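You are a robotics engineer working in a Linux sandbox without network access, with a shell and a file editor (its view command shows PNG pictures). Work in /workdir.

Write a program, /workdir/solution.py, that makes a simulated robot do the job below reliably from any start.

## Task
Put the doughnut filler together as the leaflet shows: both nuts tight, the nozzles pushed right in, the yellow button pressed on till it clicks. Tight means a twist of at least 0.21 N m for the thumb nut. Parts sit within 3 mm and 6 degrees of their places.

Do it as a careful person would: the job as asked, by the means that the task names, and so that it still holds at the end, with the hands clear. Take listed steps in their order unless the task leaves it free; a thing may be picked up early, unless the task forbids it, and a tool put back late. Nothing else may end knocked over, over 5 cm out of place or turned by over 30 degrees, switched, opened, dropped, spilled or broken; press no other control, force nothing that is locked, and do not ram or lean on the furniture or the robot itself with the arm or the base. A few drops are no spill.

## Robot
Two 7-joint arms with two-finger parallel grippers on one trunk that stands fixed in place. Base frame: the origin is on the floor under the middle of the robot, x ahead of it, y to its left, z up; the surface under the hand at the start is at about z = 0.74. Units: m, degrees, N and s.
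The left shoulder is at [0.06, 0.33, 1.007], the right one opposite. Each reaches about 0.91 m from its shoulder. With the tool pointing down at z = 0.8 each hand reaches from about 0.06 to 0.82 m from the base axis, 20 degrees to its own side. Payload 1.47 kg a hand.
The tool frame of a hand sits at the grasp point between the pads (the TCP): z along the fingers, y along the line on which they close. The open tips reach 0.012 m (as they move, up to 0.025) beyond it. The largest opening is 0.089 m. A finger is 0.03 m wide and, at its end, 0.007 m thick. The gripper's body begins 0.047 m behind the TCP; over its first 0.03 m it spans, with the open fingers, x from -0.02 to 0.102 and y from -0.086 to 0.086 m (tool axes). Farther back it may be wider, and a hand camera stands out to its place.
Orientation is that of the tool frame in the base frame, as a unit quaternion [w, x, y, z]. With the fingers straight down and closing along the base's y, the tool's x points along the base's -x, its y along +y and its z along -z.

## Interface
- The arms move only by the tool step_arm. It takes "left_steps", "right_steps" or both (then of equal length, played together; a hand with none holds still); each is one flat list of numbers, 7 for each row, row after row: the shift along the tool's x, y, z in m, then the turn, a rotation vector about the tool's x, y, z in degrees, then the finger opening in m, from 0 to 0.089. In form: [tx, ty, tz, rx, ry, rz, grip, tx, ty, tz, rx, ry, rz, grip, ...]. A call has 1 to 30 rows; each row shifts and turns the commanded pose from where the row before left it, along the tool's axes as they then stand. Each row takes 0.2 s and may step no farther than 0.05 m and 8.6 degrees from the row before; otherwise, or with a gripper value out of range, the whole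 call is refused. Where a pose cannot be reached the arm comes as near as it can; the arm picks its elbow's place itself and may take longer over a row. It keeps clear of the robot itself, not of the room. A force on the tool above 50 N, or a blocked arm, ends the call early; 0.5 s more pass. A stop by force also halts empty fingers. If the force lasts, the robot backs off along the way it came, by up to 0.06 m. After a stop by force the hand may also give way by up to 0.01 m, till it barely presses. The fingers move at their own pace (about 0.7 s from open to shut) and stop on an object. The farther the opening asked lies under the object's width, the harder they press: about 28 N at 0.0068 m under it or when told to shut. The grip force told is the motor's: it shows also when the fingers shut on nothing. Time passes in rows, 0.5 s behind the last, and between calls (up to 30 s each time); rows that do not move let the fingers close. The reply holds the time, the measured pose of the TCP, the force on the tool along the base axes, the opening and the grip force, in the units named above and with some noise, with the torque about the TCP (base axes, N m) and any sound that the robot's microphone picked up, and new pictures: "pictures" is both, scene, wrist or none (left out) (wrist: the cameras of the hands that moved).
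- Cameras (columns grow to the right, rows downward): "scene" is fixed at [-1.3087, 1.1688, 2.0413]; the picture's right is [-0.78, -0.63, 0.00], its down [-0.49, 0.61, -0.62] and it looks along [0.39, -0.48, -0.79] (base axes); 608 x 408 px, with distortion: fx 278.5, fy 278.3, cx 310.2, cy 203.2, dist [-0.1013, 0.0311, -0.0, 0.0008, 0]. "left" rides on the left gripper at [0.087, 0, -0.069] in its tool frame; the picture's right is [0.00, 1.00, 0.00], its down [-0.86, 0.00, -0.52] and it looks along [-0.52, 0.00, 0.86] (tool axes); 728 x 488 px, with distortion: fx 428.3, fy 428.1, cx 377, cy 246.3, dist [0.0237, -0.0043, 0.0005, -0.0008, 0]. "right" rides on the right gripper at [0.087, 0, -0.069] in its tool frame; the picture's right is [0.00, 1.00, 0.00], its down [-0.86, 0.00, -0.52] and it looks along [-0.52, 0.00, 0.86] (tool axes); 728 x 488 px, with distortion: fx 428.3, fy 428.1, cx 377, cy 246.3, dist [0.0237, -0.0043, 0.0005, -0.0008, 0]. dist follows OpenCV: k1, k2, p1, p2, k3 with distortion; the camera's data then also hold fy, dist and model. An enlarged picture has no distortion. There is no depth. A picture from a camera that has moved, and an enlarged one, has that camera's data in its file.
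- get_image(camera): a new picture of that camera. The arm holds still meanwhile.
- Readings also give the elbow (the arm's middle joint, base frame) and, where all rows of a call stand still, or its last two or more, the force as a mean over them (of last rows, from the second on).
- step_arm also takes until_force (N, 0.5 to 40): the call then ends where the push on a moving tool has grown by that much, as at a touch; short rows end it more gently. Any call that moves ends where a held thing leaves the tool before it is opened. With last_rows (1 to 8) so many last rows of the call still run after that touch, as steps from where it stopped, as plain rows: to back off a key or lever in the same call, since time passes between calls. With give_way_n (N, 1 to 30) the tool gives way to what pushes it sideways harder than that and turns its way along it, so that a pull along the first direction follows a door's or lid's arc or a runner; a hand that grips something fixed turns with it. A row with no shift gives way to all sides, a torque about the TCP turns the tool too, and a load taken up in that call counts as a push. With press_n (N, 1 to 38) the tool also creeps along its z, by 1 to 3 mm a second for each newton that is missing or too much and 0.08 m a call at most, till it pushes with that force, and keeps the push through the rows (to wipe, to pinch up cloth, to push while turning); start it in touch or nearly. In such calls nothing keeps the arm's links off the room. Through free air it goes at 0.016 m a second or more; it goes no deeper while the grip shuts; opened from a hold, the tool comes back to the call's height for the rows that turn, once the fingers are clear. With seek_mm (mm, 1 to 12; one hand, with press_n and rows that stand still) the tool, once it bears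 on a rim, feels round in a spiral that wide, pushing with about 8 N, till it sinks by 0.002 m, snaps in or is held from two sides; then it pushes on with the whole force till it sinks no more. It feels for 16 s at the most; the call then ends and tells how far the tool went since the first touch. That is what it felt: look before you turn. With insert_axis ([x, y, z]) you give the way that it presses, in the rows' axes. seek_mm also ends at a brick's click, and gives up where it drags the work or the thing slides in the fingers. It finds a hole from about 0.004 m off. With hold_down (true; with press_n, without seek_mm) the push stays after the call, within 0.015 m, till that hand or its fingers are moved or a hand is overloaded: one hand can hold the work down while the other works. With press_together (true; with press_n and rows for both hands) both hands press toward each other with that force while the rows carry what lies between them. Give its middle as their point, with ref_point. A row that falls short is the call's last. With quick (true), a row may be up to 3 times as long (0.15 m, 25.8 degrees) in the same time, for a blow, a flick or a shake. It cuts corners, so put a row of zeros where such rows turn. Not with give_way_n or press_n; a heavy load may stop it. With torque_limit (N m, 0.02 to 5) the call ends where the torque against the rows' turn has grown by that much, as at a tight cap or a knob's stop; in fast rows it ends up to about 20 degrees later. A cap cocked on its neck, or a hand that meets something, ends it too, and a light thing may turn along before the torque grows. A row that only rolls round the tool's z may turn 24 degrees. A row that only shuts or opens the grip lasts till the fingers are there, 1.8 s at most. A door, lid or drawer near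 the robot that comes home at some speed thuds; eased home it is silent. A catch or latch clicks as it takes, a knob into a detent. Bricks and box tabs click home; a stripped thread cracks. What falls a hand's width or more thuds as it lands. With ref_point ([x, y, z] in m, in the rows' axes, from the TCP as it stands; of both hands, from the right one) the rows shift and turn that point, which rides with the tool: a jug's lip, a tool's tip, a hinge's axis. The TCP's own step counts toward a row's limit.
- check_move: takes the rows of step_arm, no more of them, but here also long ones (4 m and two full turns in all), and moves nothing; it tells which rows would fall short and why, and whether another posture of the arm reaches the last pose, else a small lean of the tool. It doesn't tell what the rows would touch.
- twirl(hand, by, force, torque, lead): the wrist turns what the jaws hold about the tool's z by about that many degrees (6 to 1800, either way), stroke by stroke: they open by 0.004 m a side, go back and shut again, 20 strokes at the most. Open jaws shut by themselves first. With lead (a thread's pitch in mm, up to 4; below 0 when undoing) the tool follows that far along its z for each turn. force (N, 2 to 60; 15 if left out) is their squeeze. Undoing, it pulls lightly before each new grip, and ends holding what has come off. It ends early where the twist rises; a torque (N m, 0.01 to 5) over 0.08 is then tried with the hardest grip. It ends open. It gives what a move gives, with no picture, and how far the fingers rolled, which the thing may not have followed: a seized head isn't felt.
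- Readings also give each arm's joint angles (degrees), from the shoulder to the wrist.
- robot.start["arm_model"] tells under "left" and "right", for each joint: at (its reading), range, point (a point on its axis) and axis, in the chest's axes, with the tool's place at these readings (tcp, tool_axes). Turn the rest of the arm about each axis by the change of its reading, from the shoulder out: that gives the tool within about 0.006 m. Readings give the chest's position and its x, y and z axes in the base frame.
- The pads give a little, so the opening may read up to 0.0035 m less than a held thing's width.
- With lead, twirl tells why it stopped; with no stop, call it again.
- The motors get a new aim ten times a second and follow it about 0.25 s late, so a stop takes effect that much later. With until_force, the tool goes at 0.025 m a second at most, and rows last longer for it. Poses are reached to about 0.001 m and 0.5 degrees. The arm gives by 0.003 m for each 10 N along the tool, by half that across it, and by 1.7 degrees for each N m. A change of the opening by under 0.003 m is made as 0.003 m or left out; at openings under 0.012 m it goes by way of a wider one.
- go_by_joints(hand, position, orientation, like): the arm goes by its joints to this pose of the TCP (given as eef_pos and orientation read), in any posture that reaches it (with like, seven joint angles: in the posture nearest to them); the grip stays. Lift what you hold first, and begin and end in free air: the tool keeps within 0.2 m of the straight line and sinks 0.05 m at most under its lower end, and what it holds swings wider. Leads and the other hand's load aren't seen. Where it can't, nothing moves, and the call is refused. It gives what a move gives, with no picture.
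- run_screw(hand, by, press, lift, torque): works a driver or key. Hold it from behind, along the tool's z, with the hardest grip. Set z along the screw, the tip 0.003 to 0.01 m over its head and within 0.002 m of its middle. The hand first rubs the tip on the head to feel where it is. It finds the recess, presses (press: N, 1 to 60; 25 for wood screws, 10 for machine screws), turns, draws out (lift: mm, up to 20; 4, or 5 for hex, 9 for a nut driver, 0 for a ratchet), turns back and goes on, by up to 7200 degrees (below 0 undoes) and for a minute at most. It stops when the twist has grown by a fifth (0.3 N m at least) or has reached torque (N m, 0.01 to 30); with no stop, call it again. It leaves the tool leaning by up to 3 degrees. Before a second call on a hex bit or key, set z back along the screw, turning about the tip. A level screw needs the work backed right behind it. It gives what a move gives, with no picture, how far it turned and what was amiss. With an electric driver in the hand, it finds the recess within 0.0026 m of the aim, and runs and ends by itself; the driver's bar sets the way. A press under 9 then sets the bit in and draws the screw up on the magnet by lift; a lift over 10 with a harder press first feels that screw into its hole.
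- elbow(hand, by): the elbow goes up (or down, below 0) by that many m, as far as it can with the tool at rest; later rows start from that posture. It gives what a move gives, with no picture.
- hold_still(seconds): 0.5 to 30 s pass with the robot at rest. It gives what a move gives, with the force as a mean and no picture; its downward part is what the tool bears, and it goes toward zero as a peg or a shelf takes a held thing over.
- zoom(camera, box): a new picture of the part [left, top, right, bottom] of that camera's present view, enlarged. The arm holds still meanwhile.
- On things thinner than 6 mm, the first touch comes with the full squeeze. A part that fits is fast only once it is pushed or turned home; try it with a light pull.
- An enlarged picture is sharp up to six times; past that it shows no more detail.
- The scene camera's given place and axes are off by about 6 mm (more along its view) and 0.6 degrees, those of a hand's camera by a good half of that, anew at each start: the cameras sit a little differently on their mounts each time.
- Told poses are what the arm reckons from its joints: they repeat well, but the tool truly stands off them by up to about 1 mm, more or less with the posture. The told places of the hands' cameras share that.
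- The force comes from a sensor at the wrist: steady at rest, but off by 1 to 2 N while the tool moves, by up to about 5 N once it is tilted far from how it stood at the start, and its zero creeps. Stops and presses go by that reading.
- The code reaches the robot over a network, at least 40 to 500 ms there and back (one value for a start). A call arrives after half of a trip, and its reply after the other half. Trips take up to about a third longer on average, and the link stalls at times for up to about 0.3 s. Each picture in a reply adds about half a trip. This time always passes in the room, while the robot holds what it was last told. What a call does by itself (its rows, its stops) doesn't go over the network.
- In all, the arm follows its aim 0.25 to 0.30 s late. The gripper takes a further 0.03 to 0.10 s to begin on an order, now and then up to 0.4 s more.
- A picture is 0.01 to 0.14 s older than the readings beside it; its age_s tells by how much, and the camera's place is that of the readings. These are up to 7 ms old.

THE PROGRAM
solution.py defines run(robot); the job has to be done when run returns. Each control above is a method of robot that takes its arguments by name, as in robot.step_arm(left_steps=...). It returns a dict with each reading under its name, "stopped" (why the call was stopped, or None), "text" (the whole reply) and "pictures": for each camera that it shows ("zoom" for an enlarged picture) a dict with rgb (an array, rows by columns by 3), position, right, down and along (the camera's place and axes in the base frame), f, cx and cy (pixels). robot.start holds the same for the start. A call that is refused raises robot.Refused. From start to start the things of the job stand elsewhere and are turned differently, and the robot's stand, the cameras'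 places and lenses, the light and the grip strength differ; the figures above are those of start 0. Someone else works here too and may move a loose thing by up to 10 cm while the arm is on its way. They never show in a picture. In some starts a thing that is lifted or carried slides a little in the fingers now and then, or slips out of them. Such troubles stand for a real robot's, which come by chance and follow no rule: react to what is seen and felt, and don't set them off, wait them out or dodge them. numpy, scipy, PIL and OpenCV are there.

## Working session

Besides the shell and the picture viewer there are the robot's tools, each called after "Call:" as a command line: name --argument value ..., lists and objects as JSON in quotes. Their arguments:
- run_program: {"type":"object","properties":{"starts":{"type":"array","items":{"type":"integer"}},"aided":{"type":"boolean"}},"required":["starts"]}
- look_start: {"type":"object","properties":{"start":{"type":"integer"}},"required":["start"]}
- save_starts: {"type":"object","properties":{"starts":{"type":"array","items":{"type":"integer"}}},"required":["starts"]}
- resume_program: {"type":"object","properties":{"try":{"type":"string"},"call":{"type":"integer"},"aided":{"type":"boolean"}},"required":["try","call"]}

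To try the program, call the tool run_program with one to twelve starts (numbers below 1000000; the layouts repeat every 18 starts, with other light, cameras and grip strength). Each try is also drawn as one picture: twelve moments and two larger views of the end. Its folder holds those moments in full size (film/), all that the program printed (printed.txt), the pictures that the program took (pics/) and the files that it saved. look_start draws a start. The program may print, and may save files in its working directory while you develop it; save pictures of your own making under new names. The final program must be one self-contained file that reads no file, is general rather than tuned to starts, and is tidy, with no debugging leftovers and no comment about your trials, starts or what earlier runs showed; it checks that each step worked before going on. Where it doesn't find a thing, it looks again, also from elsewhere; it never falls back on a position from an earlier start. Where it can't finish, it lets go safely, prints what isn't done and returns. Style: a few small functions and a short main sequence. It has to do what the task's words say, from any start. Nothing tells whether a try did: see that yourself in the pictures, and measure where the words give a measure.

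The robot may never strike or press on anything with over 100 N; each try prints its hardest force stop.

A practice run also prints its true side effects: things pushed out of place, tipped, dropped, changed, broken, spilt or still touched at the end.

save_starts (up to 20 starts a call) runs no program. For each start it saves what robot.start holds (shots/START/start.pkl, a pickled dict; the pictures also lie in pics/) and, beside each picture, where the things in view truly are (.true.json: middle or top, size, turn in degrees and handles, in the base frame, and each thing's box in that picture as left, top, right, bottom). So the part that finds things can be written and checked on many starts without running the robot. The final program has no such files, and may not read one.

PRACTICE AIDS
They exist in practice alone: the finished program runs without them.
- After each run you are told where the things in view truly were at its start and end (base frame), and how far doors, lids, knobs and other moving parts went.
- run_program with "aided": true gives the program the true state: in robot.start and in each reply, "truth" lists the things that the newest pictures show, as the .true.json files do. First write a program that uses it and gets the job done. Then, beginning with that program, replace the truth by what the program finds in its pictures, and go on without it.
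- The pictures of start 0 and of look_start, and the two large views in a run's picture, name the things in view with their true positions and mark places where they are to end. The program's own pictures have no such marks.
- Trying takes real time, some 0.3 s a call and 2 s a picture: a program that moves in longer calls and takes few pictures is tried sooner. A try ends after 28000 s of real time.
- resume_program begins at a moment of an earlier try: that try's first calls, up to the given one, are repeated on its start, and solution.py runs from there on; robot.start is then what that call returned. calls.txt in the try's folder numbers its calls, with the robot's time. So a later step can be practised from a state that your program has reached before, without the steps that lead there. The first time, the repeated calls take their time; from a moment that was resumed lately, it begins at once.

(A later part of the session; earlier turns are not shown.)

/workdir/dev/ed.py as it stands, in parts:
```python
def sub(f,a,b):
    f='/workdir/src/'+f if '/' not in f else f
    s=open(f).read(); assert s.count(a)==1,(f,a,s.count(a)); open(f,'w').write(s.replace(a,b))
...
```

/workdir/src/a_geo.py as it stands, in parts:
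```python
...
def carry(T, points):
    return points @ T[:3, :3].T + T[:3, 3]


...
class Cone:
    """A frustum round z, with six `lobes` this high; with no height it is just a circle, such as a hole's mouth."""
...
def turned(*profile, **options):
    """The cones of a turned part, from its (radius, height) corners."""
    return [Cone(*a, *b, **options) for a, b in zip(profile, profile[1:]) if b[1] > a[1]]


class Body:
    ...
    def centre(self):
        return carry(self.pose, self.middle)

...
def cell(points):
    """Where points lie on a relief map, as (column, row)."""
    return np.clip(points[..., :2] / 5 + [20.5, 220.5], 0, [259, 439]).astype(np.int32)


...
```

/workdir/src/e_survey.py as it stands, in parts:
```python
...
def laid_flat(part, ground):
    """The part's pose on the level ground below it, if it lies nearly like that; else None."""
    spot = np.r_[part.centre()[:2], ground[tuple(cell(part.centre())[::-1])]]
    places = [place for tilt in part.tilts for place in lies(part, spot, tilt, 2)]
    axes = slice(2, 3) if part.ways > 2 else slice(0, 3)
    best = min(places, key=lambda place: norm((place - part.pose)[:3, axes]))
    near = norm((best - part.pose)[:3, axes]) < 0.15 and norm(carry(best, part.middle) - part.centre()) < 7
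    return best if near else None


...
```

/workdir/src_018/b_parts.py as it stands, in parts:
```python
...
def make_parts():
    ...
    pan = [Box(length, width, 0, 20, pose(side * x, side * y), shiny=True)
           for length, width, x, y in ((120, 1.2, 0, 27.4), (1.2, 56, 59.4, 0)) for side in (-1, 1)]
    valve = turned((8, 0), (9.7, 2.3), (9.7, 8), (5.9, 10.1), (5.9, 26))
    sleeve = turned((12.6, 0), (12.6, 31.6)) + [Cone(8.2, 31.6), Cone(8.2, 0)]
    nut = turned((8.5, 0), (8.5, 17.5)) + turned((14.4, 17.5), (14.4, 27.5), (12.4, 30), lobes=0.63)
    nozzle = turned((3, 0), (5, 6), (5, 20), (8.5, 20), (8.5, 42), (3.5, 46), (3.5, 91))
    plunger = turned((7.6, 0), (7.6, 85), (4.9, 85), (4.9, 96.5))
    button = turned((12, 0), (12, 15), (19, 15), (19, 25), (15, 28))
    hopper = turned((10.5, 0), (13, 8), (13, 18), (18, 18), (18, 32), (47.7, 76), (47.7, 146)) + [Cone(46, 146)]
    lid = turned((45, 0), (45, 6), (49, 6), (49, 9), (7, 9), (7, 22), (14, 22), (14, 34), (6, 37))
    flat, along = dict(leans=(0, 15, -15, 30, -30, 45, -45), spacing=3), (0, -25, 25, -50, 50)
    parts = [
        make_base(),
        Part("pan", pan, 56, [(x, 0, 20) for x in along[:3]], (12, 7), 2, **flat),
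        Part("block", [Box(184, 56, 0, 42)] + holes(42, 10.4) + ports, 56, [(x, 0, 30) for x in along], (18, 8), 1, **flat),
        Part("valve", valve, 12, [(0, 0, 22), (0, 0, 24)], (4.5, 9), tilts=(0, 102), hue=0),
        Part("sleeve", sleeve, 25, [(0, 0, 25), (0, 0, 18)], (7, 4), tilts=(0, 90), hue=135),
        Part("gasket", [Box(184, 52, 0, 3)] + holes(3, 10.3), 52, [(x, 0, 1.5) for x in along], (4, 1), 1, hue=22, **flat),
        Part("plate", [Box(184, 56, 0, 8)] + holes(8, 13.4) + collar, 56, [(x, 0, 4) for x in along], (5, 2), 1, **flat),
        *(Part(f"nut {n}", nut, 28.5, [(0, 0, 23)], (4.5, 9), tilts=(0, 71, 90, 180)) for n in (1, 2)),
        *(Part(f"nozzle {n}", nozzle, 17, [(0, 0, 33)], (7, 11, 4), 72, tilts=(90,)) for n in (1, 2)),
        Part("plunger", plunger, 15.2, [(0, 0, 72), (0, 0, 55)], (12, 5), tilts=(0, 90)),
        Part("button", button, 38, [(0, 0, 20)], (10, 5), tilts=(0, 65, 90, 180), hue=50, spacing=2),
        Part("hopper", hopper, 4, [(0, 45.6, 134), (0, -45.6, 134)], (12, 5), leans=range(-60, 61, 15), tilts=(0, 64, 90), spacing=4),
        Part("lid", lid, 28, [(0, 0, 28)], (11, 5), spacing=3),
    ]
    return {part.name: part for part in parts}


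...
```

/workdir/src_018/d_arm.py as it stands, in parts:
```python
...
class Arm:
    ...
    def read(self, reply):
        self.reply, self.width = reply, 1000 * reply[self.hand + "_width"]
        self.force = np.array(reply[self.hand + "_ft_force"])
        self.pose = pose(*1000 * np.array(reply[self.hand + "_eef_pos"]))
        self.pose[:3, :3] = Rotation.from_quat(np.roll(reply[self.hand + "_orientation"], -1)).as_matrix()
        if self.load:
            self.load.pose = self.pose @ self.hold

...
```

```bash
cd /workdir; ls -t dev | head -40; ls runs; cat dev/mk.py dev/ed.py dev/r2.py dev/r4.py dev/t.py dev/pr.sh
```

```text
a.png
w5.py
w1.py
t.py
w4.py
w3.py
w2.py
z2.py
z1.py
r5.py
y1.py
mock.py
r4.py
x5.py
x6.py
x4.py
lay.py
mem.log
o2.txt
o1.txt
x3.py
x2.py
x1.py
r2.py
b.png
ed.py
t7.py
t6.py
r3.py
pr.sh
t5.py
mk.py
t4.py
dims.py
t3.py
t2.py
r1.py
build.sh
t1.py
m4.py
002_start1
003_start2
004_start2
005_start13
006_start13
007_start13
008_start13
009_start13
010_start1
010_start11
010_start4
010_start8
011_start13
012_start13
013_start13
014_start13
015_start13
016_start0
016_start1
016_start10
016_start11
016_start13
016_start14
016_start5
016_start9
017_start10
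017_start11
017_start13
017_start14
017_start4
017_start5
017_start8
017_start9
018_start20
018_start21
018_start22
018_start23
018_start24
018_start25
018_start26
018_start27
018_start28
018_start30
018_start32
018_start34
019_start13
020_start13
# usage: mk.py driver [UPTO] [run ckptname]
import sys,glob,pickle,base64,subprocess
src=''.join(open(f).read() for f in sorted(glob.glob('/workdir/src/[a-y]_*.py')))
if sys.argv[1]=='final':
    src=''.join(l for l in src.splitlines(True) if not l.rstrip().endswith('#DEV'))
else:
    src+=open('/workdir/src/z_dev.py').read()+open(f'/workdir/dev/{sys.argv[1]}.py').read()
    src+=f"\nUPTO={sys.argv[2] if len(sys.argv)>2 else 99}\n"
    if len(sys.argv)>3:
        c=pickle.load(open(glob.glob(f'/workdir/runs/{sys.argv[3]}*/ckpt.pkl')[0],'rb'))[sys.argv[4]]
        src+=f"import base64\nRESUME=pickle.loads(base64.b64decode({base64.b64encode(pickle.dumps(c))!r}))\n"
        print('resume at call',c['call'])
open('/workdir/solution.py','w').write(src)
subprocess.run(['python3','-c','import solution'],cwd='/workdir')
def sub(f,a,b):
    f='/workdir/src/'+f if '/' not in f else f
    s=open(f).read(); assert s.count(a)==1,(f,a,s.count(a)); open(f,'w').write(s.replace(a,b))
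def cut(f,a,b,new):
    f='/workdir/src/'+f
    s=open(f).read(); i=s.index(a); j=s.index(b,i) if b else len(s); open(f,'w').write(s[:i]+new+s[j:])
RESUME=None; INJECT=True; LENIENT=True
def run(robot):
    bench=Bench(Counted(robot))
    try:
        if RESUME: restore(bench,RESUME)
        else:
            survey(bench)
            for a in bench.arms: note(a.hand,a.mount)
            note('base',desc(bench.parts['base'].pose))
            checkpoint(bench,'survey')
            attempt(bench,bench.machine[0],lambda: bring_base_near(bench))
        for step in STEPS[:UPTO]:
            part=bench.parts[step.part]
            if part in bench.machine: continue
            checkpoint(bench,step.part)
            try: attempt(bench,part,lambda: fit_part(bench,step),3)
            except Setback as e:
                note('GAVE UP',e)
                if step.part in('block','sleeve','plunger','hopper'): break
        checkpoint(bench,'end')
    except Exception as e: traceback.print_exc(); note('CRASH',e)
    finally:
        save_log()
        try:
            let_go(bench)
            bench.look_at(min(bench.arms,key=lambda a:norm(shoulder(a.side)-bench.machine[0].centre())),bench.machine[0].centre(),(-90,0,90),1000); save_log()
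        except Exception: traceback.print_exc()
import zlib
RESUME=None; NOTWIRL=True; RNG=[None]; DROPPED=set(); FINDS=[]; PDROP=0.4
NAMES={'base':'doughnut filler base','pan':'drip pan','block':'pump block','valve':'red valve','sleeve':'green sleeve','gasket':'gasket','plate':'head plate','nut':'thumb nut','nozzle':'filling nozzle','plunger':'plunger','button':'plunger button','hopper':'custard hopper','lid':'hopper lid'}
def DROP(arm,poses):
    part=arm.load
    if part.name in DROPPED or arm.origin is None: return False
    DROPPED.add(part.name)
    if RNG[0].random()>PDROP: return False
    k=max(2,int(RNG[0].uniform(0.05,1.0)*len(poses)))
    arm.follow(poses[1:k]); arm.load=None; note('  TEST DROP',part.name,'at %d/%d'%(k,len(poses)),desc(part.pose))
    arm.grip(part.width+6)
    raise Setback(f"the {part.name} slipped out of the fingers (test)")
def truth_of(bench,part):
    ts=[t for t in LOG[-1]['truth'] or [] if t['name']==NAMES[part.name.split()[0]]]
    twin=[p for p in bench.parts.values() if p is not part and p.name.split()[0]==part.name.split()[0]]
    if twin and len(ts)>1: ts.sort(key=lambda t:-norm(1000*np.array(t['centre'])-twin[0].centre()))
    elif twin and ts and norm(1000*np.array(ts[0]['centre'])-twin[0].centre())<8: ts=[]
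    return ts[0] if ts else None
def seeded(bench,part,views,t):
    c,tilt=1000*np.array(t['centre']),t['tilt']; others=bench.things(part,*(bench.machine if part in bench.machine else ()))
    if part.name.startswith('nozzle'): Rs=[pose(yaw=a,pitch=p) for a in range(0,360,10) for p in (0,15,30,45,60,75,85,90,95,105,120,135,150,165,180)]
    elif part.ways>2: Rs=[pose(yaw=a,pitch=tilt) for a in (range(0,360,8) if 2<tilt<178 else [0])]
    elif tilt<3: Rs=[pose(yaw=t['yaw'])]
    elif tilt<45: Rs=[pose(yaw=a,pitch=tilt)@pose(yaw=t['yaw']-a) for a in range(0,360,10)]
    else: Rs=[pose(yaw=a,pitch=tilt)@pose(yaw=b) for a in range(0,360,6) for b in (0,90,180,270)]
    G=scan(part,views,[shifted(R,c-carry(R,part.middle)) for R in Rs],2,2)[:5]; found=[]
    for s,part.pose in G:
        if part.name=='base': q=fit([part],views,FLAT,others)
        else: fit([part],views,LOOSE/3,others); q=fit([part],views,LOOSE/5,others)
        found.append((np.nan_to_num(q)-0.02*norm(part.centre()-c),q,part.pose))
    _,q,part.pose=max(found,key=lambda f:f[0])
    if tilt<2 and not part.name.startswith('nozzle'):
        R=pose(yaw=desc(part.pose)[3]); part.pose=shifted(R,np.r_[part.centre()[:2],c[2]]-carry(R,part.middle)); q=fit([part],views,FLAT,others)
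    note('  SEEDED',part.name,[v.index for v in views],'q %.2f'%q,desc(part.pose),'tilt',tilt,'dc',part.centre()-c,'clear %.1f'%clearance(part,part.pose,others))
def find(bench,part):
    last=part.pose; spot=part.centre()
    for _ in range(3):
        spot[2]=TABLE+BOARD_TOP
        arm=min(bench.arms,key=lambda arm:norm(shoulder(arm.side)-spot))
        if not arm.load: arm.grip(WIDE)
        views=bench.look_at(arm,spot,(-90,0,90),1000)
        t=truth_of(bench,part)
        rec=dict(part=part.name,views=[v.index for v in views],spot=spot.copy(),last=last,truth=t,pose=None); FINDS.append(rec); pickle.dump(FINDS,open('finds.pkl','wb')); save_log()
        if t is None: note('  no truth'); spot=bench.machine[0].centre()*[0.8,1,1]; continue
        c=1000*np.array(t['centre'])
        note('  truth',part.name,c,t['yaw'],t['tilt'],'dist %.0f'%norm((c-spot)[:2]))
        if c[2]<700: raise Setback('on the floor')
        if views and norm((c-spot)[:2])<150:
            seeded(bench,part,views,t); rec['pose']=part.pose; pickle.dump(FINDS,open('finds.pkl','wb'))
            for rider in bench.machine[1:] if part is bench.machine[0] else (): rider.pose=part.pose@inv(last)@rider.pose
            return
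        spot=c+np.r_[RNG[0].uniform(-60,60,2),0]
    raise Setback(f"the {part.name} was not found")
def run(robot):
    global NOTWIRL
    seed=zlib.crc32(np.ascontiguousarray(robot.start['pictures']['left']['rgb']).tobytes()); RNG[0]=np.random.default_rng(seed)
    NOTWIRL=RNG[0].random()>0.25; note('NOTWIRL',NOTWIRL)
    bench=Bench(Counted(robot))
    try:
        if RESUME: restore(bench,RESUME)
        else:
            survey(bench)
            for a in bench.arms: note(a.hand,a.mount)
            note('base',desc(bench.parts['base'].pose))
            checkpoint(bench,'survey')
            attempt(bench,bench.machine[0],lambda: bring_base_near(bench),3)
        for step in STEPS[:UPTO]:
            part=bench.parts[step.part]
            if part in bench.machine: continue
            checkpoint(bench,step.part)
            for a in bench.arms: a.heard=''
            try: attempt(bench,part,lambda: fit_part(bench,step),3)
            except Setback as e:
                note('GAVE UP',e)
                if step.part in('block','sleeve','plunger','hopper'): break
            if NOW[0]>1700: break
        checkpoint(bench,'end')
    except Exception as e: traceback.print_exc(); note('CRASH',e)
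    finally:
        save_log()
        try:
            let_go(bench)
            bench.look_at(min(bench.arms,key=lambda a:norm(shoulder(a.side)-bench.machine[0].centre())),bench.machine[0].centre(),(-90,0,90),1000); save_log()
        except Exception: traceback.print_exc()
import pickle,time,json,glob,sys,warnings
warnings.simplefilter('ignore')
for f in sorted(glob.glob('/workdir/src/[a-y]_*.py')): exec(open(f).read())
def note(*a): print(*a)
FEAT=[]
np.set_printoptions(precision=2,suppress=True,linewidth=200)
def desc(T): return np.r_[T[:3,3],Rotation.from_matrix(T[:3,:3]).as_euler('ZYX',degrees=True)]
def overlay(view,bodies,sc=2,crop=False,masked=True,others=None):
    im=cv2.resize(view.rgb[:,:,::-1],None,fx=sc,fy=sc,interpolation=cv2.INTER_CUBIC); U=[]
    cs,_=cv2.findContours(cv2.resize(view.open,None,fx=sc,fy=sc,interpolation=cv2.INTER_NEAREST),cv2.RETR_LIST,cv2.CHAIN_APPROX_SIMPLE); cv2.drawContours(im,cs,-1,(255,0,255),1)
    for b in bodies:
        P,m,E=view.probe(b,others or bodies,not masked); miss=np.where(E[:,np.abs(OFFSETS)<0.9].max(1,initial=0)>0.3,0,9)
        for u,d in zip(view.project(P)*sc+(sc-1)/2,miss):
            cv2.circle(im,tuple(int(a) for a in np.round(u)),1 if sc<4 else 2,(0,255,0) if abs(d)<0.9 else (0,0,255),-1); U.append(u)
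    if crop and U:
        U=np.array(U); a=np.maximum(U.min(0)-15*sc,0).astype(int); b=(U.max(0)+15*sc).astype(int); im=im[a[1]:b[1],a[0]:b[0]]
    return im[::-1,::-1]
def tile(ims,cols,W=880,H=590,out='/workdir/dev/a.png'):
    o=[]
    for im in ims:
        k=min(W/im.shape[1],H/im.shape[0]); im=cv2.resize(im,(int(im.shape[1]*k),int(im.shape[0]*k)),interpolation=cv2.INTER_AREA); c=np.zeros((H,W,3),np.uint8); c[:im.shape[0],:im.shape[1]]=im; o.append(c)
    while len(o)%cols: o.append(o[0]*0)
    cv2.imwrite(out,np.vstack([np.hstack(o[i:i+cols]) for i in range(0,len(o),cols)]))
PARTS=make_parts()
def mkview(e,mount=None):
    pic=dict(e['pic']); pic['rgb']=cv2.imread(e['file'])[:,:,::-1] if pic['rgb'] is None else cv2.imdecode(pic['rgb'],1)
    bl=[carry(e['pose']@s.at,s.edges(4.0)[:,:3]) for s in gripper_solids(e['width'])[:8]]
    if e['load']: bl.append(carry(e['pose']@e['hold'],PARTS[e['load']].hull))
    return View(pic,e['mount'].copy() if mount is None else mount,bl)
def loadlog(run):
    d=glob.glob(f'/workdir/runs/{run}/')[0]; L=pickle.load(open(d+'log.pkl','rb'))
    for e,f in zip(L,sorted([f for f in glob.glob(d+'pics/*.png') if '/000_' not in f],key=lambda f:int(f.split('/')[-1].split('_')[0]))): e['file']=f
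    return L
class FakeRobot:
    start=pickle.load(open('/workdir/shots/0/start.pkl','rb'))
def replay_survey(run):
    L=loadlog(run); bench=Bench(FakeRobot); A={a.hand:a for a in bench.arms}
    V={a:[mkview(e,a.mount) for e in L if e['boards'][0] is None and e['hand']==a.hand] for a in bench.arms}
    read_survey(bench,V)
    return L,bench,V
def scene_of(e):
    B=[]
    for n,T in e['poses'].items():
        if T is not None: PARTS[n].pose=T; B.append(PARTS[n])
    return B
def show(run,idx,cols=3,W=660,H=443,names=None,sc=2,crop=False,nxt=1):
    L=loadlog(run); ims=[]
    for i in idx:
        e=L[i]; v=mkview(e); later=L[min(i+nxt,len(L)-1)]
        B=scene_of(later)
        if e['load']: PARTS[e['load']].pose=e['pose']@(later['hold'] if later['load']==e['load'] else e['hold'])
        im=overlay(v,[b for b in B if names is None or b.name in names],sc,crop,others=B).copy()
        cv2.putText(im,str(i),(10,50),0,1.6,(0,255,255),3); ims.append(im)
    tile(ims,cols,W,H)
def show2(run,items,cols=3,W=620,H=520,sc=4,nxt=1):
    """items: (index, names); held parts are drawn unmasked"""
    L=loadlog(run); ims=[]
    for i,names in items:
        e=L[i]; v=mkview(e); later=L[min(i+nxt,len(L)-1)]; B=scene_of(later if nxt else e)
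        held=e['load'] in names
        if e['load']: PARTS[e['load']].pose=e['pose']@e['hold']
        im=overlay(v,[b for b in B if b.name in names],sc,True,masked=not held,others=B).copy()
        k=min(W/im.shape[1],H/im.shape[0]); cv2.putText(im,str(i),(10,int(30/k)),0,1/k,(0,255,255),int(2/k)+1); ims.append(im)
    tile(ims,cols,W,H)
#!/bin/bash
# short form of a run's prints
grep -vE '^(left|right|chest)[_ ]|^time_s' /workdir/runs/$1*/printed.txt | sed -E 's/; the commanded pose[^s]*(still|as far along as the tool got|is now the measured one)?//; s/the force on the tool changed by as much as was asked/FORCE/; s/ now lies on the row.s line, as far along as the tool got//' | cut -c1-${2:-220}
```

```bash
cd /workdir; cat dev/z2.py dev/w1.py dev/y1.py dev/mock.py
```

```text
# profile fit: python3 dev/z2.py name
exec(open('/workdir/dev/y1.py').read().split("if __name__")[0])
MODELS={
 'button':(dict(r0=12,z1=14,r1=18.6,z2=16,z3=25.5),lambda d:turned((d['r0'],0),(d['r0'],d['z1']),(d['r1'],d['z2']),(d['r1'],d['z3']))),
 'lid':(dict(R=49,a=6,b=9,r=14,c=23,e=34),lambda d:turned((d['R'],d['a']),(d['R'],d['b']),(7,d['b']),(7,d['c']),(d['r'],d['c']),(d['r'],d['e']))),
 'nut':(dict(r=8.5,a=17.5,R=14.4,b=27.5,t=12.4,h=30,l=0.63),lambda d:turned((d['r'],0),(d['r'],d['a']))+turned((d['R'],d['a']),(d['R'],d['b']),(d['t'],d['h']),lobes=d['l'])),
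 'sleeve':(dict(R=12.6,h=31.6,r=8.2),lambda d:turned((d['R'],0),(d['R'],d['h']))+[Cone(d['r'],d['h']),Cone(d['r'],0)]),
 'valve':(dict(a=8,b=2.3,R=9.7,c=8,r=5.9,e=10.1,h=26),lambda d:turned((d['a'],0),(d['R'],d['b']),(d['R'],d['c']),(d['r'],d['e']),(d['r'],d['h']))),
 'plunger':(dict(R=7.6,a=85,r=4.9,h=96.5),lambda d:turned((d['R'],0),(d['R'],d['a']),(d['r'],d['a']),(d['r'],d['h']))),
 'hopper':(dict(r=13,a=18,q=18,b=32,c=76,R=47.7,h=146,i=46),lambda d:turned((10.5,0),(d['r'],8),(d['r'],d['a']),(d['q'],d['a']),(d['q'],d['b']),(d['R'],d['c']),(d['R'],d['h']))+[Cone(d['i'],d['h'])]),
 'nozzle':(dict(r=5,a=20,R=8.5,b=42,t=3.5,c=46,h=91),lambda d:turned((3,0),(d['r'],6),(d['r'],d['a']),(d['R'],d['a']),(d['R'],d['b']),(d['t'],d['c']),(d['t'],d['h']))),
}
name=sys.argv[1]; D,make=MODELS[name]; cases=[]
for r in RUNS:
    L=loadlog(r)
    for f in pickle.load(open(f'/workdir/runs/{r}/finds.pkl','rb')):
        if f['part'].split()[0]==name and f['pose'] is not None:
            e=L[f['views'][0]]; c=1000*np.array(f['truth']['centre']); T=f['pose']
            key=(r,tuple((c/6).round()))
            if key in [k[0] for k in cases]: continue
            others=[copy.copy(b) for b in scene_of(e) if b.name!=f['part']]
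            cases.append((key,[mkview(L[i]) for i in f['views']],T,c,others,f['truth']['tilt'],1000*max(f['truth']['size']) if name not in('button','lid') else 1000*f['truth']['size'][2]))
cases=cases[:9]; print(len(cases),[k[5] for k in cases])
def score(d,update=False):
    b=Body(make(d),spacing=PARTS[name+' 1' if name in('nut','nozzle') else name].spacing); qs=[]
    for i,(key,V,T,c,others,tilt,h) in enumerate(cases):
        b.pose=shifted(T,c-carry(T,np.array([0,0,h/2]))); frame=pose(*c)
        lie=2<tilt<178 or name=='nozzle'
        slack=np.array([1,1,0.3,3*lie,3*lie,20 if name=='nut' else 3*lie])+1e-3
        if update: fit([b],V,slack,others,frame); cases[i]=(key,V,b.pose,c,others,tilt,h)
        P,m,E=map(np.concatenate,zip(*[v.probe(b,[b]+others) for v in V]))
        if len(P)<10: continue
        J=jacobian(frame,P,m); s,w=refine(J,E,np.zeros(6),np.zeros(6),slack,(1.5,1.2,1.0,0.8,0.7,0.7)); qs.append(w.mean())
    return np.mean(qs),qs
best,qs=score(D,True); print('start %.3f'%best,np.array(qs))
for it in range(2):
    for k in D:
        for step in (1,-1):
            while True:
                d=dict(D); d[k]+=step*(0.5 if it==0 else 0.2)*(0.3 if k=='l' else 1); s,_=score(d)
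                if s>best+3e-4: best,D=s,d
                else: break
    best,qs=score(D,True); print(name,'%.3f'%best,{k:round(v,2) for k,v in D.items()},np.array(qs),flush=True)
# offline test of pick_out on logged finds: python3 dev/w1.py [filter] [k/n]
exec(open('/workdir/dev/y1.py').read().split("if __name__")[0])
VERB='-v' in sys.argv
def note(*a):
    if VERB: print(*a)
def cases(runs=RUNS):
    for r in runs:
        if not glob.glob(f'/workdir/runs/{r}/finds.pkl'): continue
        L=loadlog(r); seen=set()
        for f in pickle.load(open(f'/workdir/runs/{r}/finds.pkl','rb')):
            t=f['truth']
            if not t or not f['views']: continue
            c=1000*np.array(t['centre']); key=(f['part'],tuple((c/10).round()))
            if key in seen or norm((c-f['spot'])[:2])>150: continue
            seen.add(key); yield r,L,f,c
def setup(L,f):
    e=L[f['views'][0]]; bench=Bench(FakeRobot)
    for n,T in e['poses'].items(): bench.parts[n].pose=T
    for b,T in zip(bench.boards,e['boards']): b.pose=T
    bench.machine=[bench.parts[n] for n in e['machine']]
    bench.keep_out.append(Body([Box(600, 10, z, z + 31) for z in range(0, 310, 31)], bench.boards[0].pose @ pose(20, 200, roll=-25)))
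    V=[mkview(L[i]) for i in f['views']]
    for v,i in zip(V,f['views']): v.index=i
    return bench,bench.parts[f['part']],V
if __name__=='__main__':
    args=[a for a in sys.argv[1:] if a[0]!='-']; flt=args[0] if args else ''; k,n=map(int,(args[1] if len(args)>1 else '0/1').split('/'))
    import re
    for i,(r,L,f,c) in enumerate(cases()):
        tag=f"{r[-2:]} {f['part']} {f['views'][0]}"
        if i%n!=k or not re.search(flt,tag): continue
        bench,part,V=setup(L,f); t0=time.time(); q,part.pose=pick_out(bench,part,V,f['spot']); ok=q>0.35
        pickle.dump((part.name,c,f['truth']['tilt'],FEAT),open('/tmp/feat_%s.pkl'%tag.replace(' ','_'),'wb')); FEAT.clear()
        err=norm(part.centre()-c); tilt=np.degrees(np.arccos(part.pose[2,2].clip(-1,1)))
        print('%-18s'%tag,'FOUND' if ok and err<4 else 'WRONG' if ok else 'miss ','q %.2f err %.1f'%(q,err),'tilt %.0f/%d'%(tilt,f['truth']['tilt']),'z %.0f'%c[2],'%.0fs'%(time.time()-t0),flush=True)
exec(open('/workdir/dev/t.py').read())
NAMES={'base':'doughnut filler base','pan':'drip pan','block':'pump block','valve':'red valve','sleeve':'green sleeve','gasket':'gasket','plate':'head plate','nut':'thumb nut','nozzle':'filling nozzle','plunger':'plunger','button':'plunger button','hopper':'custard hopper','lid':'hopper lid'}
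RUNS=['018_start%d'%s for s in (20,21,22,23,24,25,26,27,28,30,32,34)]
def truth_near(e,name,c):
    ts=[t for t in e['truth'] or [] if t['name']==NAMES[name.split()[0]]]
    return min(ts,key=lambda t:norm(1000*np.array(t['centre'])-c)) if ts else None
if __name__=='__main__':
  rows=collections.defaultdict(list)
  for r in RUNS:
    L=loadlog(r)
    for i,e in enumerate(L):
        if e['load'] and e['seen'] is not None:
            p=PARTS[e['load']]; T=e['pose']@e['hold']; c=carry(T,p.middle); t=truth_near(e,p.name,c)
            if t is None: continue
            d=(1000*np.array(t['centre'])-c)@e['pose'][:3,:3]
            first=L[i-1]['load']!=e['load']
            if p.name=='hopper': print(r,i,first,d,'tilt',t['tilt'],'believed %.1f'%np.degrees(np.arccos(T[2,2].clip(-1,1))),'w',round(e['width'],1),desc(inv(e['hold'])))
            if not first: rows[p.name.split()[0]].append(np.r_[d,t['tilt']])
  for k,v in rows.items(): v=np.array(v); print(k,len(v),'mean',np.median(v,0),'sd',v.std(0),'max',np.abs(v).max(0))
# kinematic dry run: python3 dev/mock.py layout...
exec(open('/workdir/dev/lay.py').read().split("if __name__")[0])
import traceback
NOTWIRL=False; VERB='-v' in sys.argv
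def DROP(arm,poses): return False
def odd(arm): return ''
def note(*a):
    if VERB or str(a[0]).startswith(('  carry by','relay','pull','  SETB')): print(*a)
class Dummy: index=0
def fit(*a,**k): return 0.8
def find(bench,part): note('find',part.name)
class Mock:
    class Refused(Exception): pass
    def __init__(s,bench):
        s.b=bench; s.T={a.hand:a.pose for a in bench.arms}; s.w={a.hand:89. for a in bench.arms}; s.t=0; s.q={h:list(FakeRobot.start[h+'_joint angles']) for h in s.T}; s.calls=0
    def reply(s,stopped=None,text=''):
        s.calls+=1; s.t+=0.7
        r=dict(stopped=stopped,text=text,time_s=s.t); r['fingers rolled']=900
        for h,T in s.T.items():
            q,_=posture(1 if h=='left' else -1,T)
            if q is not None: s.q[h]=list(q)
            r.update({h+'_eef_pos':T[:3,3]/1000,h+'_orientation':np.roll(Rotation.from_matrix(T[:3,:3]).as_quat(),1),h+'_width':s.w[h]/1000,h+'_ft_force':[0,0,0],h+'_moment':[0,0,0],h+'_grasp_force':0,h+'_joint angles':s.q[h]})
        return r
    def step_arm(s,left_steps=None,right_steps=None,pictures=None,**o):
        h='left' if left_steps else 'right'; rows=np.reshape(left_steps or right_steps,(-1,7)); assert 1<=len(rows)<=30
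        for r in rows:
            assert norm(r[:3])<=0.05 and (norm(r[3:6])<=8.6 or (norm(r[3:5])<1e-6 and abs(r[5])<24)),r
            s.T[h]=s.T[h]@twisted(np.r_[r[:3]*1000,r[3:6]]); s.t+=0.2
        p=min(s.b.parts.values(),key=lambda p:p.distance(s.T[h][None,:3,3]+s.T[h][None,:3,2]*(fingertip(p.width)-3))[0])
        a=s.b.arms[h=='right']; p=a.load or p
        s.w[h]=max(rows[-1,6]*1000,p.width if (a.load or p.distance(s.T[h][None,:3,3]+s.T[h][None,:3,2]*(fingertip(p.width)-3))[0]<30) else 0)
        return s.reply(text='heard: snap' if o.get('press_n',0)>=20 else '')
    def go_by_joints(s,hand,position,orientation,like):
        T=pose(*1000*np.array(position)); T[:3,:3]=Rotation.from_quat(np.roll(orientation,-1)).as_matrix(); s.T[hand]=T; s.t+=4; return s.reply()
    def twirl(s,hand,**k): s.t+=150; s.w[hand]=42; return s.reply('the twist at the wrist rose to the torque asked for')
Arm.look=lambda s:(s.play(np.zeros((1,6)),s.aim),Dummy())[1]
if __name__=='__main__':
  for n in [int(a) for a in sys.argv[1:] if a[0]!='-']:
    bench,th=layout(n); m=Mock(bench); t=time.time()
    for a in bench.arms: a.robot=m
    try:
        attempt(bench,bench.machine[0],lambda: bring_base_near(bench),2)
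        for st in STEPS: attempt(bench,bench.parts[st.part],lambda: fit_part(bench,st),2)
        let_go(bench)
    except Exception: traceback.print_exc()
    print('layout',n,'sim %.0f calls %d cpu %.0f'%(m.t,m.calls,time.time()-t),flush=True)
```

```bash
cd /workdir; python3 - <<'E'
exec(open('/workdir/dev/ed.py').read())
sub('/workdir/dev/z2.py',"""(dict(r=13,a=18,q=18,b=32,c=76,R=47.7,h=146,i=46),lambda d:turned((10.5,0),(d['r'],8),""","""(dict(r=13,a=18,q=18,b=36,c=80.5,R=47.7,h=146,i=46,s=11.5,t=2),lambda d:turned((d['s'],0),(d['r'],d['t']),""")
E
time python3 dev/z2.py hopper; cat dev/w5.py
```

```text
8 [0, 0, 65, 65, 0, 65, 65, 0]
start 0.591 [0.54 0.72 0.6  0.61 0.62 0.53 0.58 0.52]
hopper 0.631 {'r': 13, 'a': 18, 'q': 18.5, 'b': 36, 'c': 79.5, 'R': 48.2, 'h': 145.5, 'i': 46, 's': 11.0, 't': 2} [0.59 0.72 0.61 0.62 0.7  0.54 0.56 0.71]
hopper 0.655 {'r': 13, 'a': 18, 'q': 18.5, 'b': 36, 'c': 79.5, 'R': 48.0, 'h': 145.9, 'i': 46.2, 's': 11.0, 't': 2} [0.6  0.79 0.62 0.64 0.73 0.57 0.6  0.68]
exec(open("/workdir/dev/w1.py").read().rsplit("if __name__",1)[0])
import re
ims=[]
for r,L,f,c in cases():
    tag=f"{r[-2:]} {f['part']} {f['views'][0]}"
    if not re.search(sys.argv[1],tag): continue
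    bench,part,V=setup(L,f); q,part.pose=pick_out(bench,part,V,f['spot']); print(tag,q,(c-part.centre())@part.pose[:3,:3],c-part.centre())
    for i in f['views']:
        v=mkview(L[i])
        if len(v.probe(part,bench.things())[0])>10: ims.append(overlay(v,[part],4,True,others=bench.things()))
tile(ims,3,620,560)
real	0m24.867s
user	0m27.808s
sys	0m0.312s
```

```bash
cd /workdir; python3 - <<'E'
exec(open('/workdir/dev/ed.py').read())
sub('b_parts.py',"turned((10.5, 0), (13, 8), (13, 18), (18, 18), (18, 32), (47.7, 76), (47.7, 146)) + [Cone(46, 146)]","turned((11, 0), (13, 2), (13, 18), (18.3, 18), (18.3, 36), (48, 79.8), (48, 146)) + [Cone(46.2, 146)]")
sub('b_parts.py',"(12, 7), 2, tilts=(0, 90, 180), **flat)","(12, 7), 2, **flat)")
sub('b_parts.py',"tilts=(0, 64, 90), spacing=4","tilts=(0, 65, 90), spacing=4")
sub('e_survey.py',"""    spot = np.r_[part.centre()[:2], ground[tuple(cell(part.centre())[::-1])]]
    places""","""    under = ground[tuple(cell(carry(part.pose, part.hull)).T[::-1])]
    spot = np.r_[part.centre()[:2], under[np.abs(under - carry(part.pose, part.hull)[:, 2].min()).argmin()]]
    places""")
sub('e_survey.py',"part.centre()) < 7","part.centre()) < 10")
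E
time python3 dev/w5.py 'hopper'
```

```text
22 hopper 102 0.715608747745673 [-0.98 -1.04 -0.  ] [-0.98 -1.04 -0.  ]
25 hopper 104 0.7742242816099814 [ 0.13  0.44 -0.45] [ 0.45 -0.1  -0.45]
25 hopper 114 0.7033281619667126 [-1.08 -0.16 -1.53] [ 0.88 -1.46 -0.79]
26 hopper 139 0.669961967812147 [ 0.52 -0.58 -0.62] [ 0.43  0.44 -0.79]
26 hopper 144 0.8135789473213568 [ 0.17  0.58 -0.  ] [ 0.17  0.58 -0.  ]
32 hopper 132 0.586996575122832 [ 0.49 -1.25  0.81] [ 0.67 -1.17 -0.79]
32 hopper 143 0.6876449948237401 [ 0.52 -0.9   0.06] [ 0.45 -0.5  -0.79]
34 hopper 124 0.6722661312970823 [ 0.23 -0.27  0.07] [-0.25 -0.25  0.07]
real	2m2.984s
user	2m40.772s
sys	0m3.812s
```

View /workdir/dev/a.png

```text
read_image /workdir/dev/a.png failed: ret.returncode=1, ret.stderr=b'convert: the picture is 1860x4480 pixels; each side may be at most 4096\n'
```

```bash
cd /workdir; python3 -c "
import cv2; im=cv2.imread('dev/a.png'); cv2.imwrite('dev/a.png',im[560:560*3])"
```

```text
(no output)
```

View /workdir/dev/a.png

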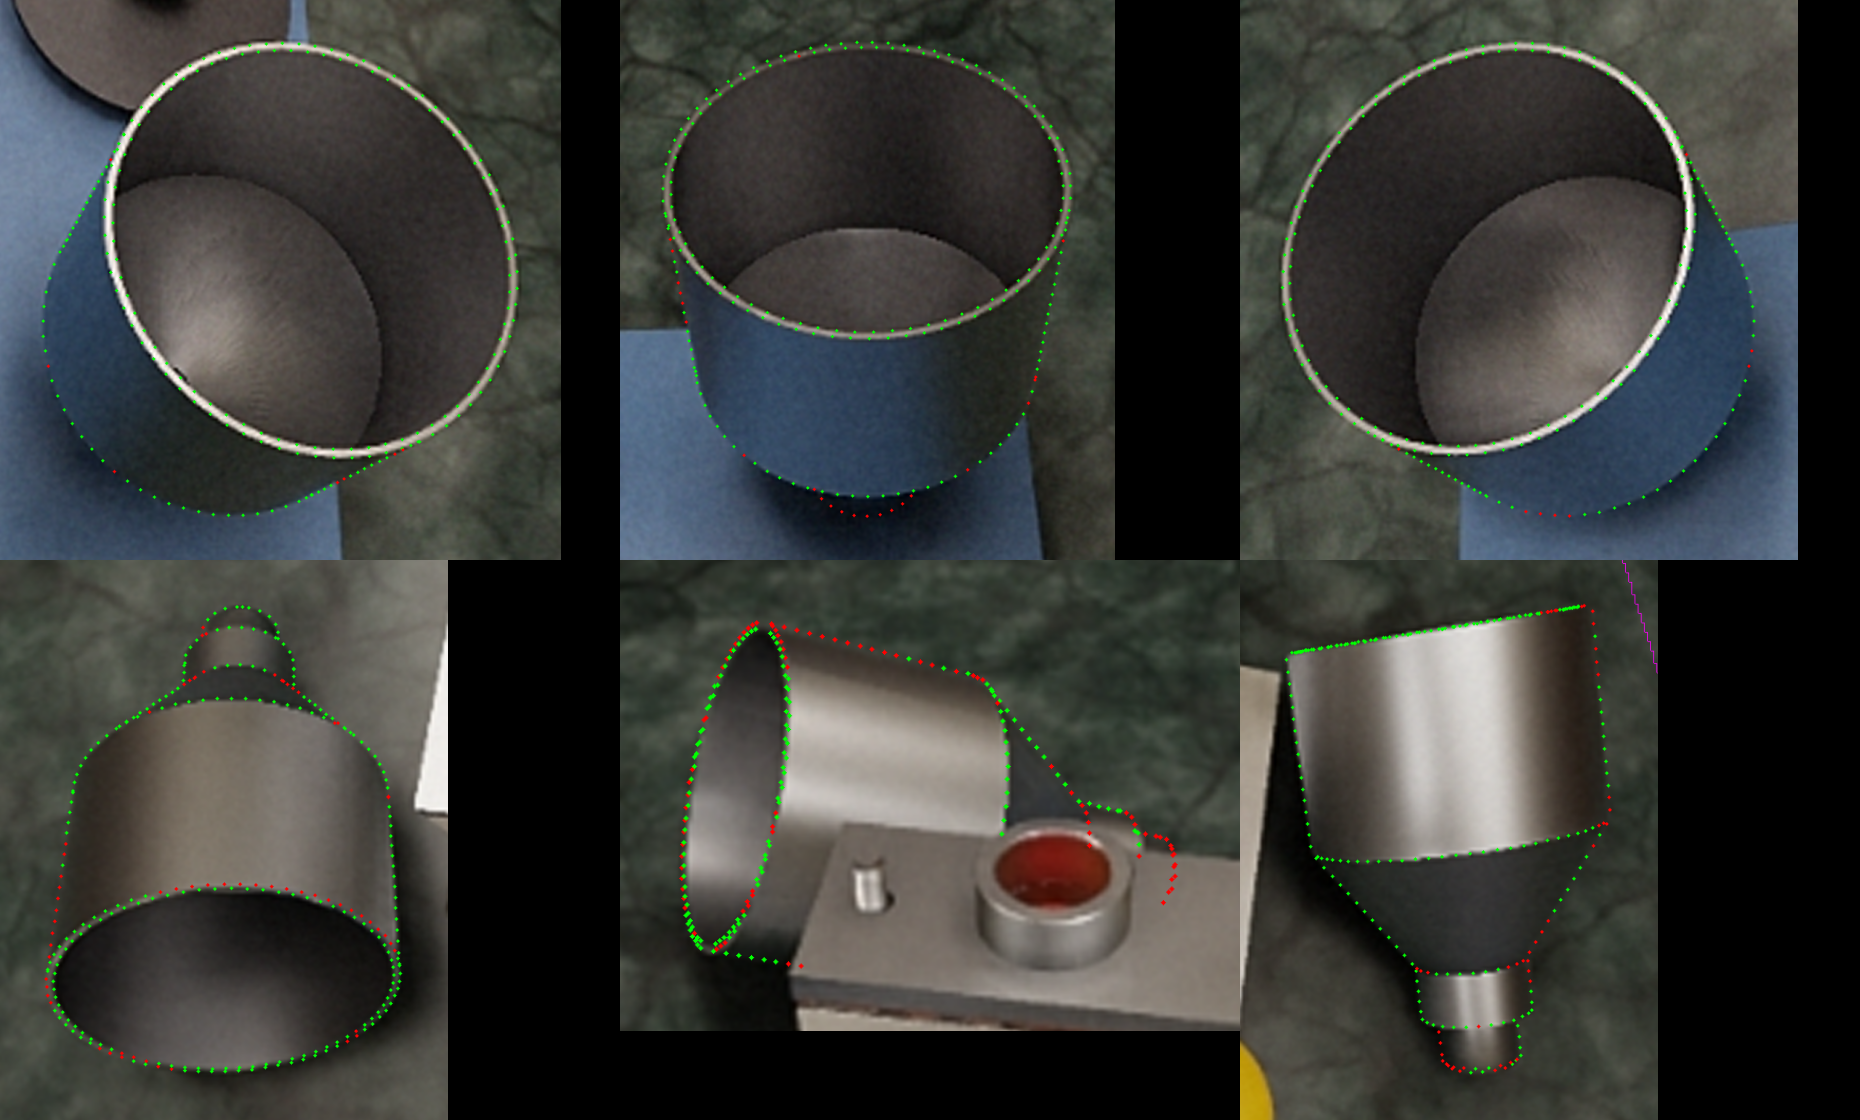

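```bash
cd /workdir; for r in runs/018_*; do awk -v r=${r##*start} '/== /{p=$4" "$5} /sought|waggled/{print r, p, $3,$4,$5,$6}' $r/printed.txt; done | sed -E 's/ [0-9]+:[0-9:]+//' | awk '{printf "%s; ", $0} END{print ""}' | fold -w 220; grep -h -c lowered runs/018_*/printed.txt | tr '\n' ' '; for s in 21 26 30; do sed -n '/== hopper/,/== lid/p' runs/018_start$s/printed.txt | cut -c1-200 | head -24; done
```

```text
20 gasket sought True short 0.5; 20 nut 2 sought False short -0.9; 20 hopper sought True short 0.9; 21 block sought True short -0.0; 21 gasket sought True short 12.1; 21 gasket waggled False short 11.9; 21 gasket sought 
True short 2.3; 21 plate sought True short 15.7; 21 plate waggled False short 7.3; 21 plate sought True short -0.1; 21 hopper sought False short 12.4; 21 hopper sought False short -1.4; 22 block sought True short 1.0; 22
 gasket sought False short 2.2; 22 gasket waggled False short 2.0; 22 plate sought True short 0.3; 22 nut 2 sought True short -1.0; 22 button sought False short 9.2; 22 button sought False short 9.1; 22 button sought Fal
se short 9.1; 22 hopper sought True short -1.7; 23 pan sought True short 0.2; 23 sleeve sought True short -2.0; 24 gasket sought False short 0.2; 24 nut 1 sought True short -0.2; 25 sleeve sought True short 0.8; 25 gaske
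t sought True short 5.8; 25 gasket waggled False short 0.8; 25 plate sought True short -0.2; 25 hopper sought False short 14.0; 25 hopper sought True short -2.5; 27 pan sought True short 0.2; 27 gasket sought True short 
16.1; 27 gasket waggled False short 15.9; 27 gasket sought True short 2.4; 28 pan sought False short 0.2; 28 block sought False short -1.7; 28 block sought False short 68.2; 28 block waggled False short 68.2; 28 block so
ught False short 68.1; 28 block waggled False short 68.0; 28 block sought False short 67.8; 28 block waggled False short 67.8; 28 block sought False short 68.6; 28 block waggled False short 68.4; 28 block sought False sh
ort 68.3; 28 block waggled False short 68.3; 30 block sought True short 0.9; 30 gasket sought False short 10.8; 30 gasket waggled False short 10.9; 30 gasket sought True short 10.8; 30 gasket waggled False short 10.7; 30
 gasket sought True short 8.4; 30 gasket waggled False short 2.1; 30 gasket sought True short 0.1; 30 plate sought True short 9.2; 30 plate waggled False short 8.9; 30 hopper sought True short 2.0; 32 pan sought True sho
rt -1.4; 32 block sought True short 0.6; 32 sleeve sought True short -0.4; 32 plate sought True short 9.5; 32 plate waggled False short 5.4; 32 plate sought True short 0.7; 32 nozzle 2 sought True short -1.7; 32 hopper s
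ought False short 19.0; 32 hopper sought False short 17.1; 32 hopper sought False short 18.0; 32 hopper sought False short 21.1; 32 hopper sought False short 18.1; 32 hopper sought False short 17.6; 32 hopper sought Fals
e short 19.3; 32 hopper sought False short 19.7; 32 hopper sought False short 16.7; 32 hopper sought False short 15.9; 32 hopper sought True short 1.9; 34 pan sought False short -0.9; 34 block sought True short 0.2; 
14 17 16 8 10 12 10 11 7 17 22 8 [434 924s] == hopper 21:43:53 cpu 93
[437 932s] pick hopper right lean 0 view 114 q 0.49 moved [-0.22  0.55  0.   -0.    0.    0.  ]
[440 937s]   gripped 6.4 27.8 force [0.2 0.9 0.6] off [ 0.13  0.21 -0.15  0.01  0.09  0.07]
[441 938s]   held view 115 q 0.51 side [-0.    1.2  -0.   -0.89  0.   -0.  ] seen [ 0.51  0.07 -0.73  0.   -0.07  0.1 ]
[442 939s]   lifted 6.4 force [ 0.3  0.1 -2. ]
[444 945s]   carried [207. 207. 220. 220. 280. 329.] off 0.6 None [ 1.8 23.5 14.1 70.  -5.6 86.8 14.3]
[445 946s]   machine view [116] q 0.61 moved [ 0.06  0.61 -1.28  0.09]
[445 946s]   host q 0.65 moved [-0.71 -0.1   0.   -0.04]
[445 946s]   hold view 116 q 0.38 0.56 slid 2.4 [ 0.42 -0.08 -0.5   0.02 -0.91  0.41]
[447 949s]   machine view [116, 117] q 0.61 moved [ 0.12 -0.07  0.07 -0.05]
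[447 949s]   host q 0.63 moved [-0.21  0.07  0.    0.01]
[447 949s]   hold view 117 q 0.35 0.58 slid 0.5 [-0.34  0.02 -0.11 -0.01  0.13  0.1 ]
[449 952s]   lowered True short 19.1 off [ 0.21  0.69  0.01  0.07 -0.2   0.22] [ 0.1  0.7 -2.2] [-0.2, 0.01, 0.0] 
[450 970s]   sought False short 12.4 off [-1.47  6.67  0.01 -3.57  0.48  2.41] [2.1 4.1 4.1] [0.56, -0.16, -0.13] 
[451 971s]   lowered True short 12.1 off [-1.26  6.37  0.02 -3.47  0.12  2.08] [ 1.4  3.4 -1.7] [0.17, -0.19, -0.08] 
[452 990s]   sought False short -1.4 off [ 1.68  2.91  0.05 -6.58 -0.78  1.36] [-2.1  0.4  5.7] [-0.1, 0.42, 0.09] 
[454 993s]   go: off by 4.0
[456 995s]   machine view [118] q 0.42 moved [ 0.2   0.08 -0.23  0.02]
[456 995s]   placed view [118] q 0.68 misfit [1.12 1.1  0.07]
[456 995s] == lid 21:48:54 cpu 95
[529 1564s] == hopper 21:54:30 cpu 147
hopper: no hand can bring the hopper to its place
[529 1564s]   SETBACK [ 797.18 -281.86  744.    -89.88   -0.      0.  ]
[537 1616s]   truth hopper [ 787. -419.  781.] -124.0 65 dist 138
[537 1616s]   SEEDED hopper [139, 140, 141] q 0.50 [ 770.67 -358.26  752.72  -87.71   65.24  -11.28] tilt 65 dc [ 0.53 -3.64  1.7 ] clear 0.4
[537 1616s] relay to [ 699.93 -162.06  763.     -0.      0.      0.  ]
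[540 1629s] pick hopper right lean 10 view 142 q 0.33 moved [-0.36 -6.57 -2.1   0.44 -0.08 -0.98]
[543 1634s]   gripped 8.7 28.0 force [-0.3 -1.2  0.8] off [ 0.38 -0.11  0.27  0.22  0.13 -0.2 ]
[544 1636s]   held view 143 q 0.42 side [ 0.    2.35  0.   -1.36 -0.   -0.  ] seen [-4.21  0.06 -1.16 -0.09 -2.16 -0.03]
[545 1638s]   lifted 8.7 force [-0.2 -0.2 -0.8]
[547 1643s]   TEST DROP hopper at 16/18 [ 692.77 -181.01  804.23   -6.15    8.25    5.58]
hopper: the hopper slipped out of the fingers (test)
[548 1645s]   SETBACK [ 692.77 -181.01  804.23   -6.15    8.25    5.58]
[558 1667s]   truth hopper [ 692. -186.  835.] -12.0 0 dist 11
[558 1667s]   SEEDED hopper [144, 145, 146] q 0.55 [ 691.74 -186.62  762.     -0.02   -0.      0.  ] tilt 0 dc [-0.26 -0.62  0.  ] clear 0.0
hopper: no hand can bring the hopper to its place
[558 1667s]   SETBACK [ 691.74 -186.62  762.     -0.02   -0.      0.  ]
[558 1667s] GAVE UP the hopper could not be dealt with
[558 1667s] == end 21:57:02 cpu 216
[516 1377s] == hopper 21:57:58 cpu 245
[519 1385s] pick hopper right lean 0 view 126 q 0.49 moved [0.46 0.71 0.   0.   0.   0.  ]
[522 1389s]   gripped 6.5 27.8 force [ 0.7 -0.2 -0.3] off [-0.1   0.11 -0.05 -0.05  0.16  0.03]
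[523 1390s]   held view 127 q 0.53 side [ 0.    0.85 -0.    0.73  0.   -0.  ] seen [ 0.28  0.12 -0.64  0.   -0.11 -0.02]
[524 1392s]   lifted 6.5 force [ 0.7 -0.5 -2.7]
[524 1392s]   carry by joints
[527 1397s]   machine view [128] q 0.60 moved [-0.2  -0.21 -1.71 -0.  ]
[527 1397s]   host q 0.67 moved [-0.39  0.01  0.   -0.21]
[527 1397s]   hold view 128 q 0.30 0.56 slid 1.0 [-0.08  0.15  0.18  0.01 -0.19 -0.22]
[529 1402s]   machine view [128, 129] q 0.57 moved [ 0.06 -0.16  0.    0.02]
[529 1402s]   host q 0.59 moved [-0.05 -0.03  0.   -0.04]
[529 1402s]   hold view 129 q 0.18 0.53 slid 2.4 [-0.61 -0.25 -0.17 -0.   -0.67  0.05]
[531 1405s]   lowered True short 17.0 off [ 0.03  0.53  0.   -0.25 -0.06  0.3 ] [ 0.8 -0.4 -0.8] [0.11, 0.1, -0.01] 
[532 1409s]   sought True short 2.0 off [ 0.34  0.26  0.01 -0.25 -0.37  0.14] [ 0.9 -0.5 -2.3] [0.06, 0.22, -0.02] 
[533 1411s]   lowered True short 2.0 off [ 0.31  0.48  0.   -0.25 -0.42  0.24] [ 1.  -0.5 -2.4] [0.07, 0.21, -0.02] 
[536 1414s]   machine view [130] q 0.46 moved [ 0.23 -0.1  -0.26 -0.03]
[536 1414s]   placed view [130] q 0.76 misfit [1.   2.87 0.26]
[543 1427s]   machine view [130, 131, 132, 133] q 0.56 moved [-0.04  0.47  0.96  0.02]
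[543 1427s]   placed view [130, 131, 132, 133] q 0.61 misfit [0.84 1.72 0.37]
[543 1427s] == lid 21:59:01 cpu 249
```

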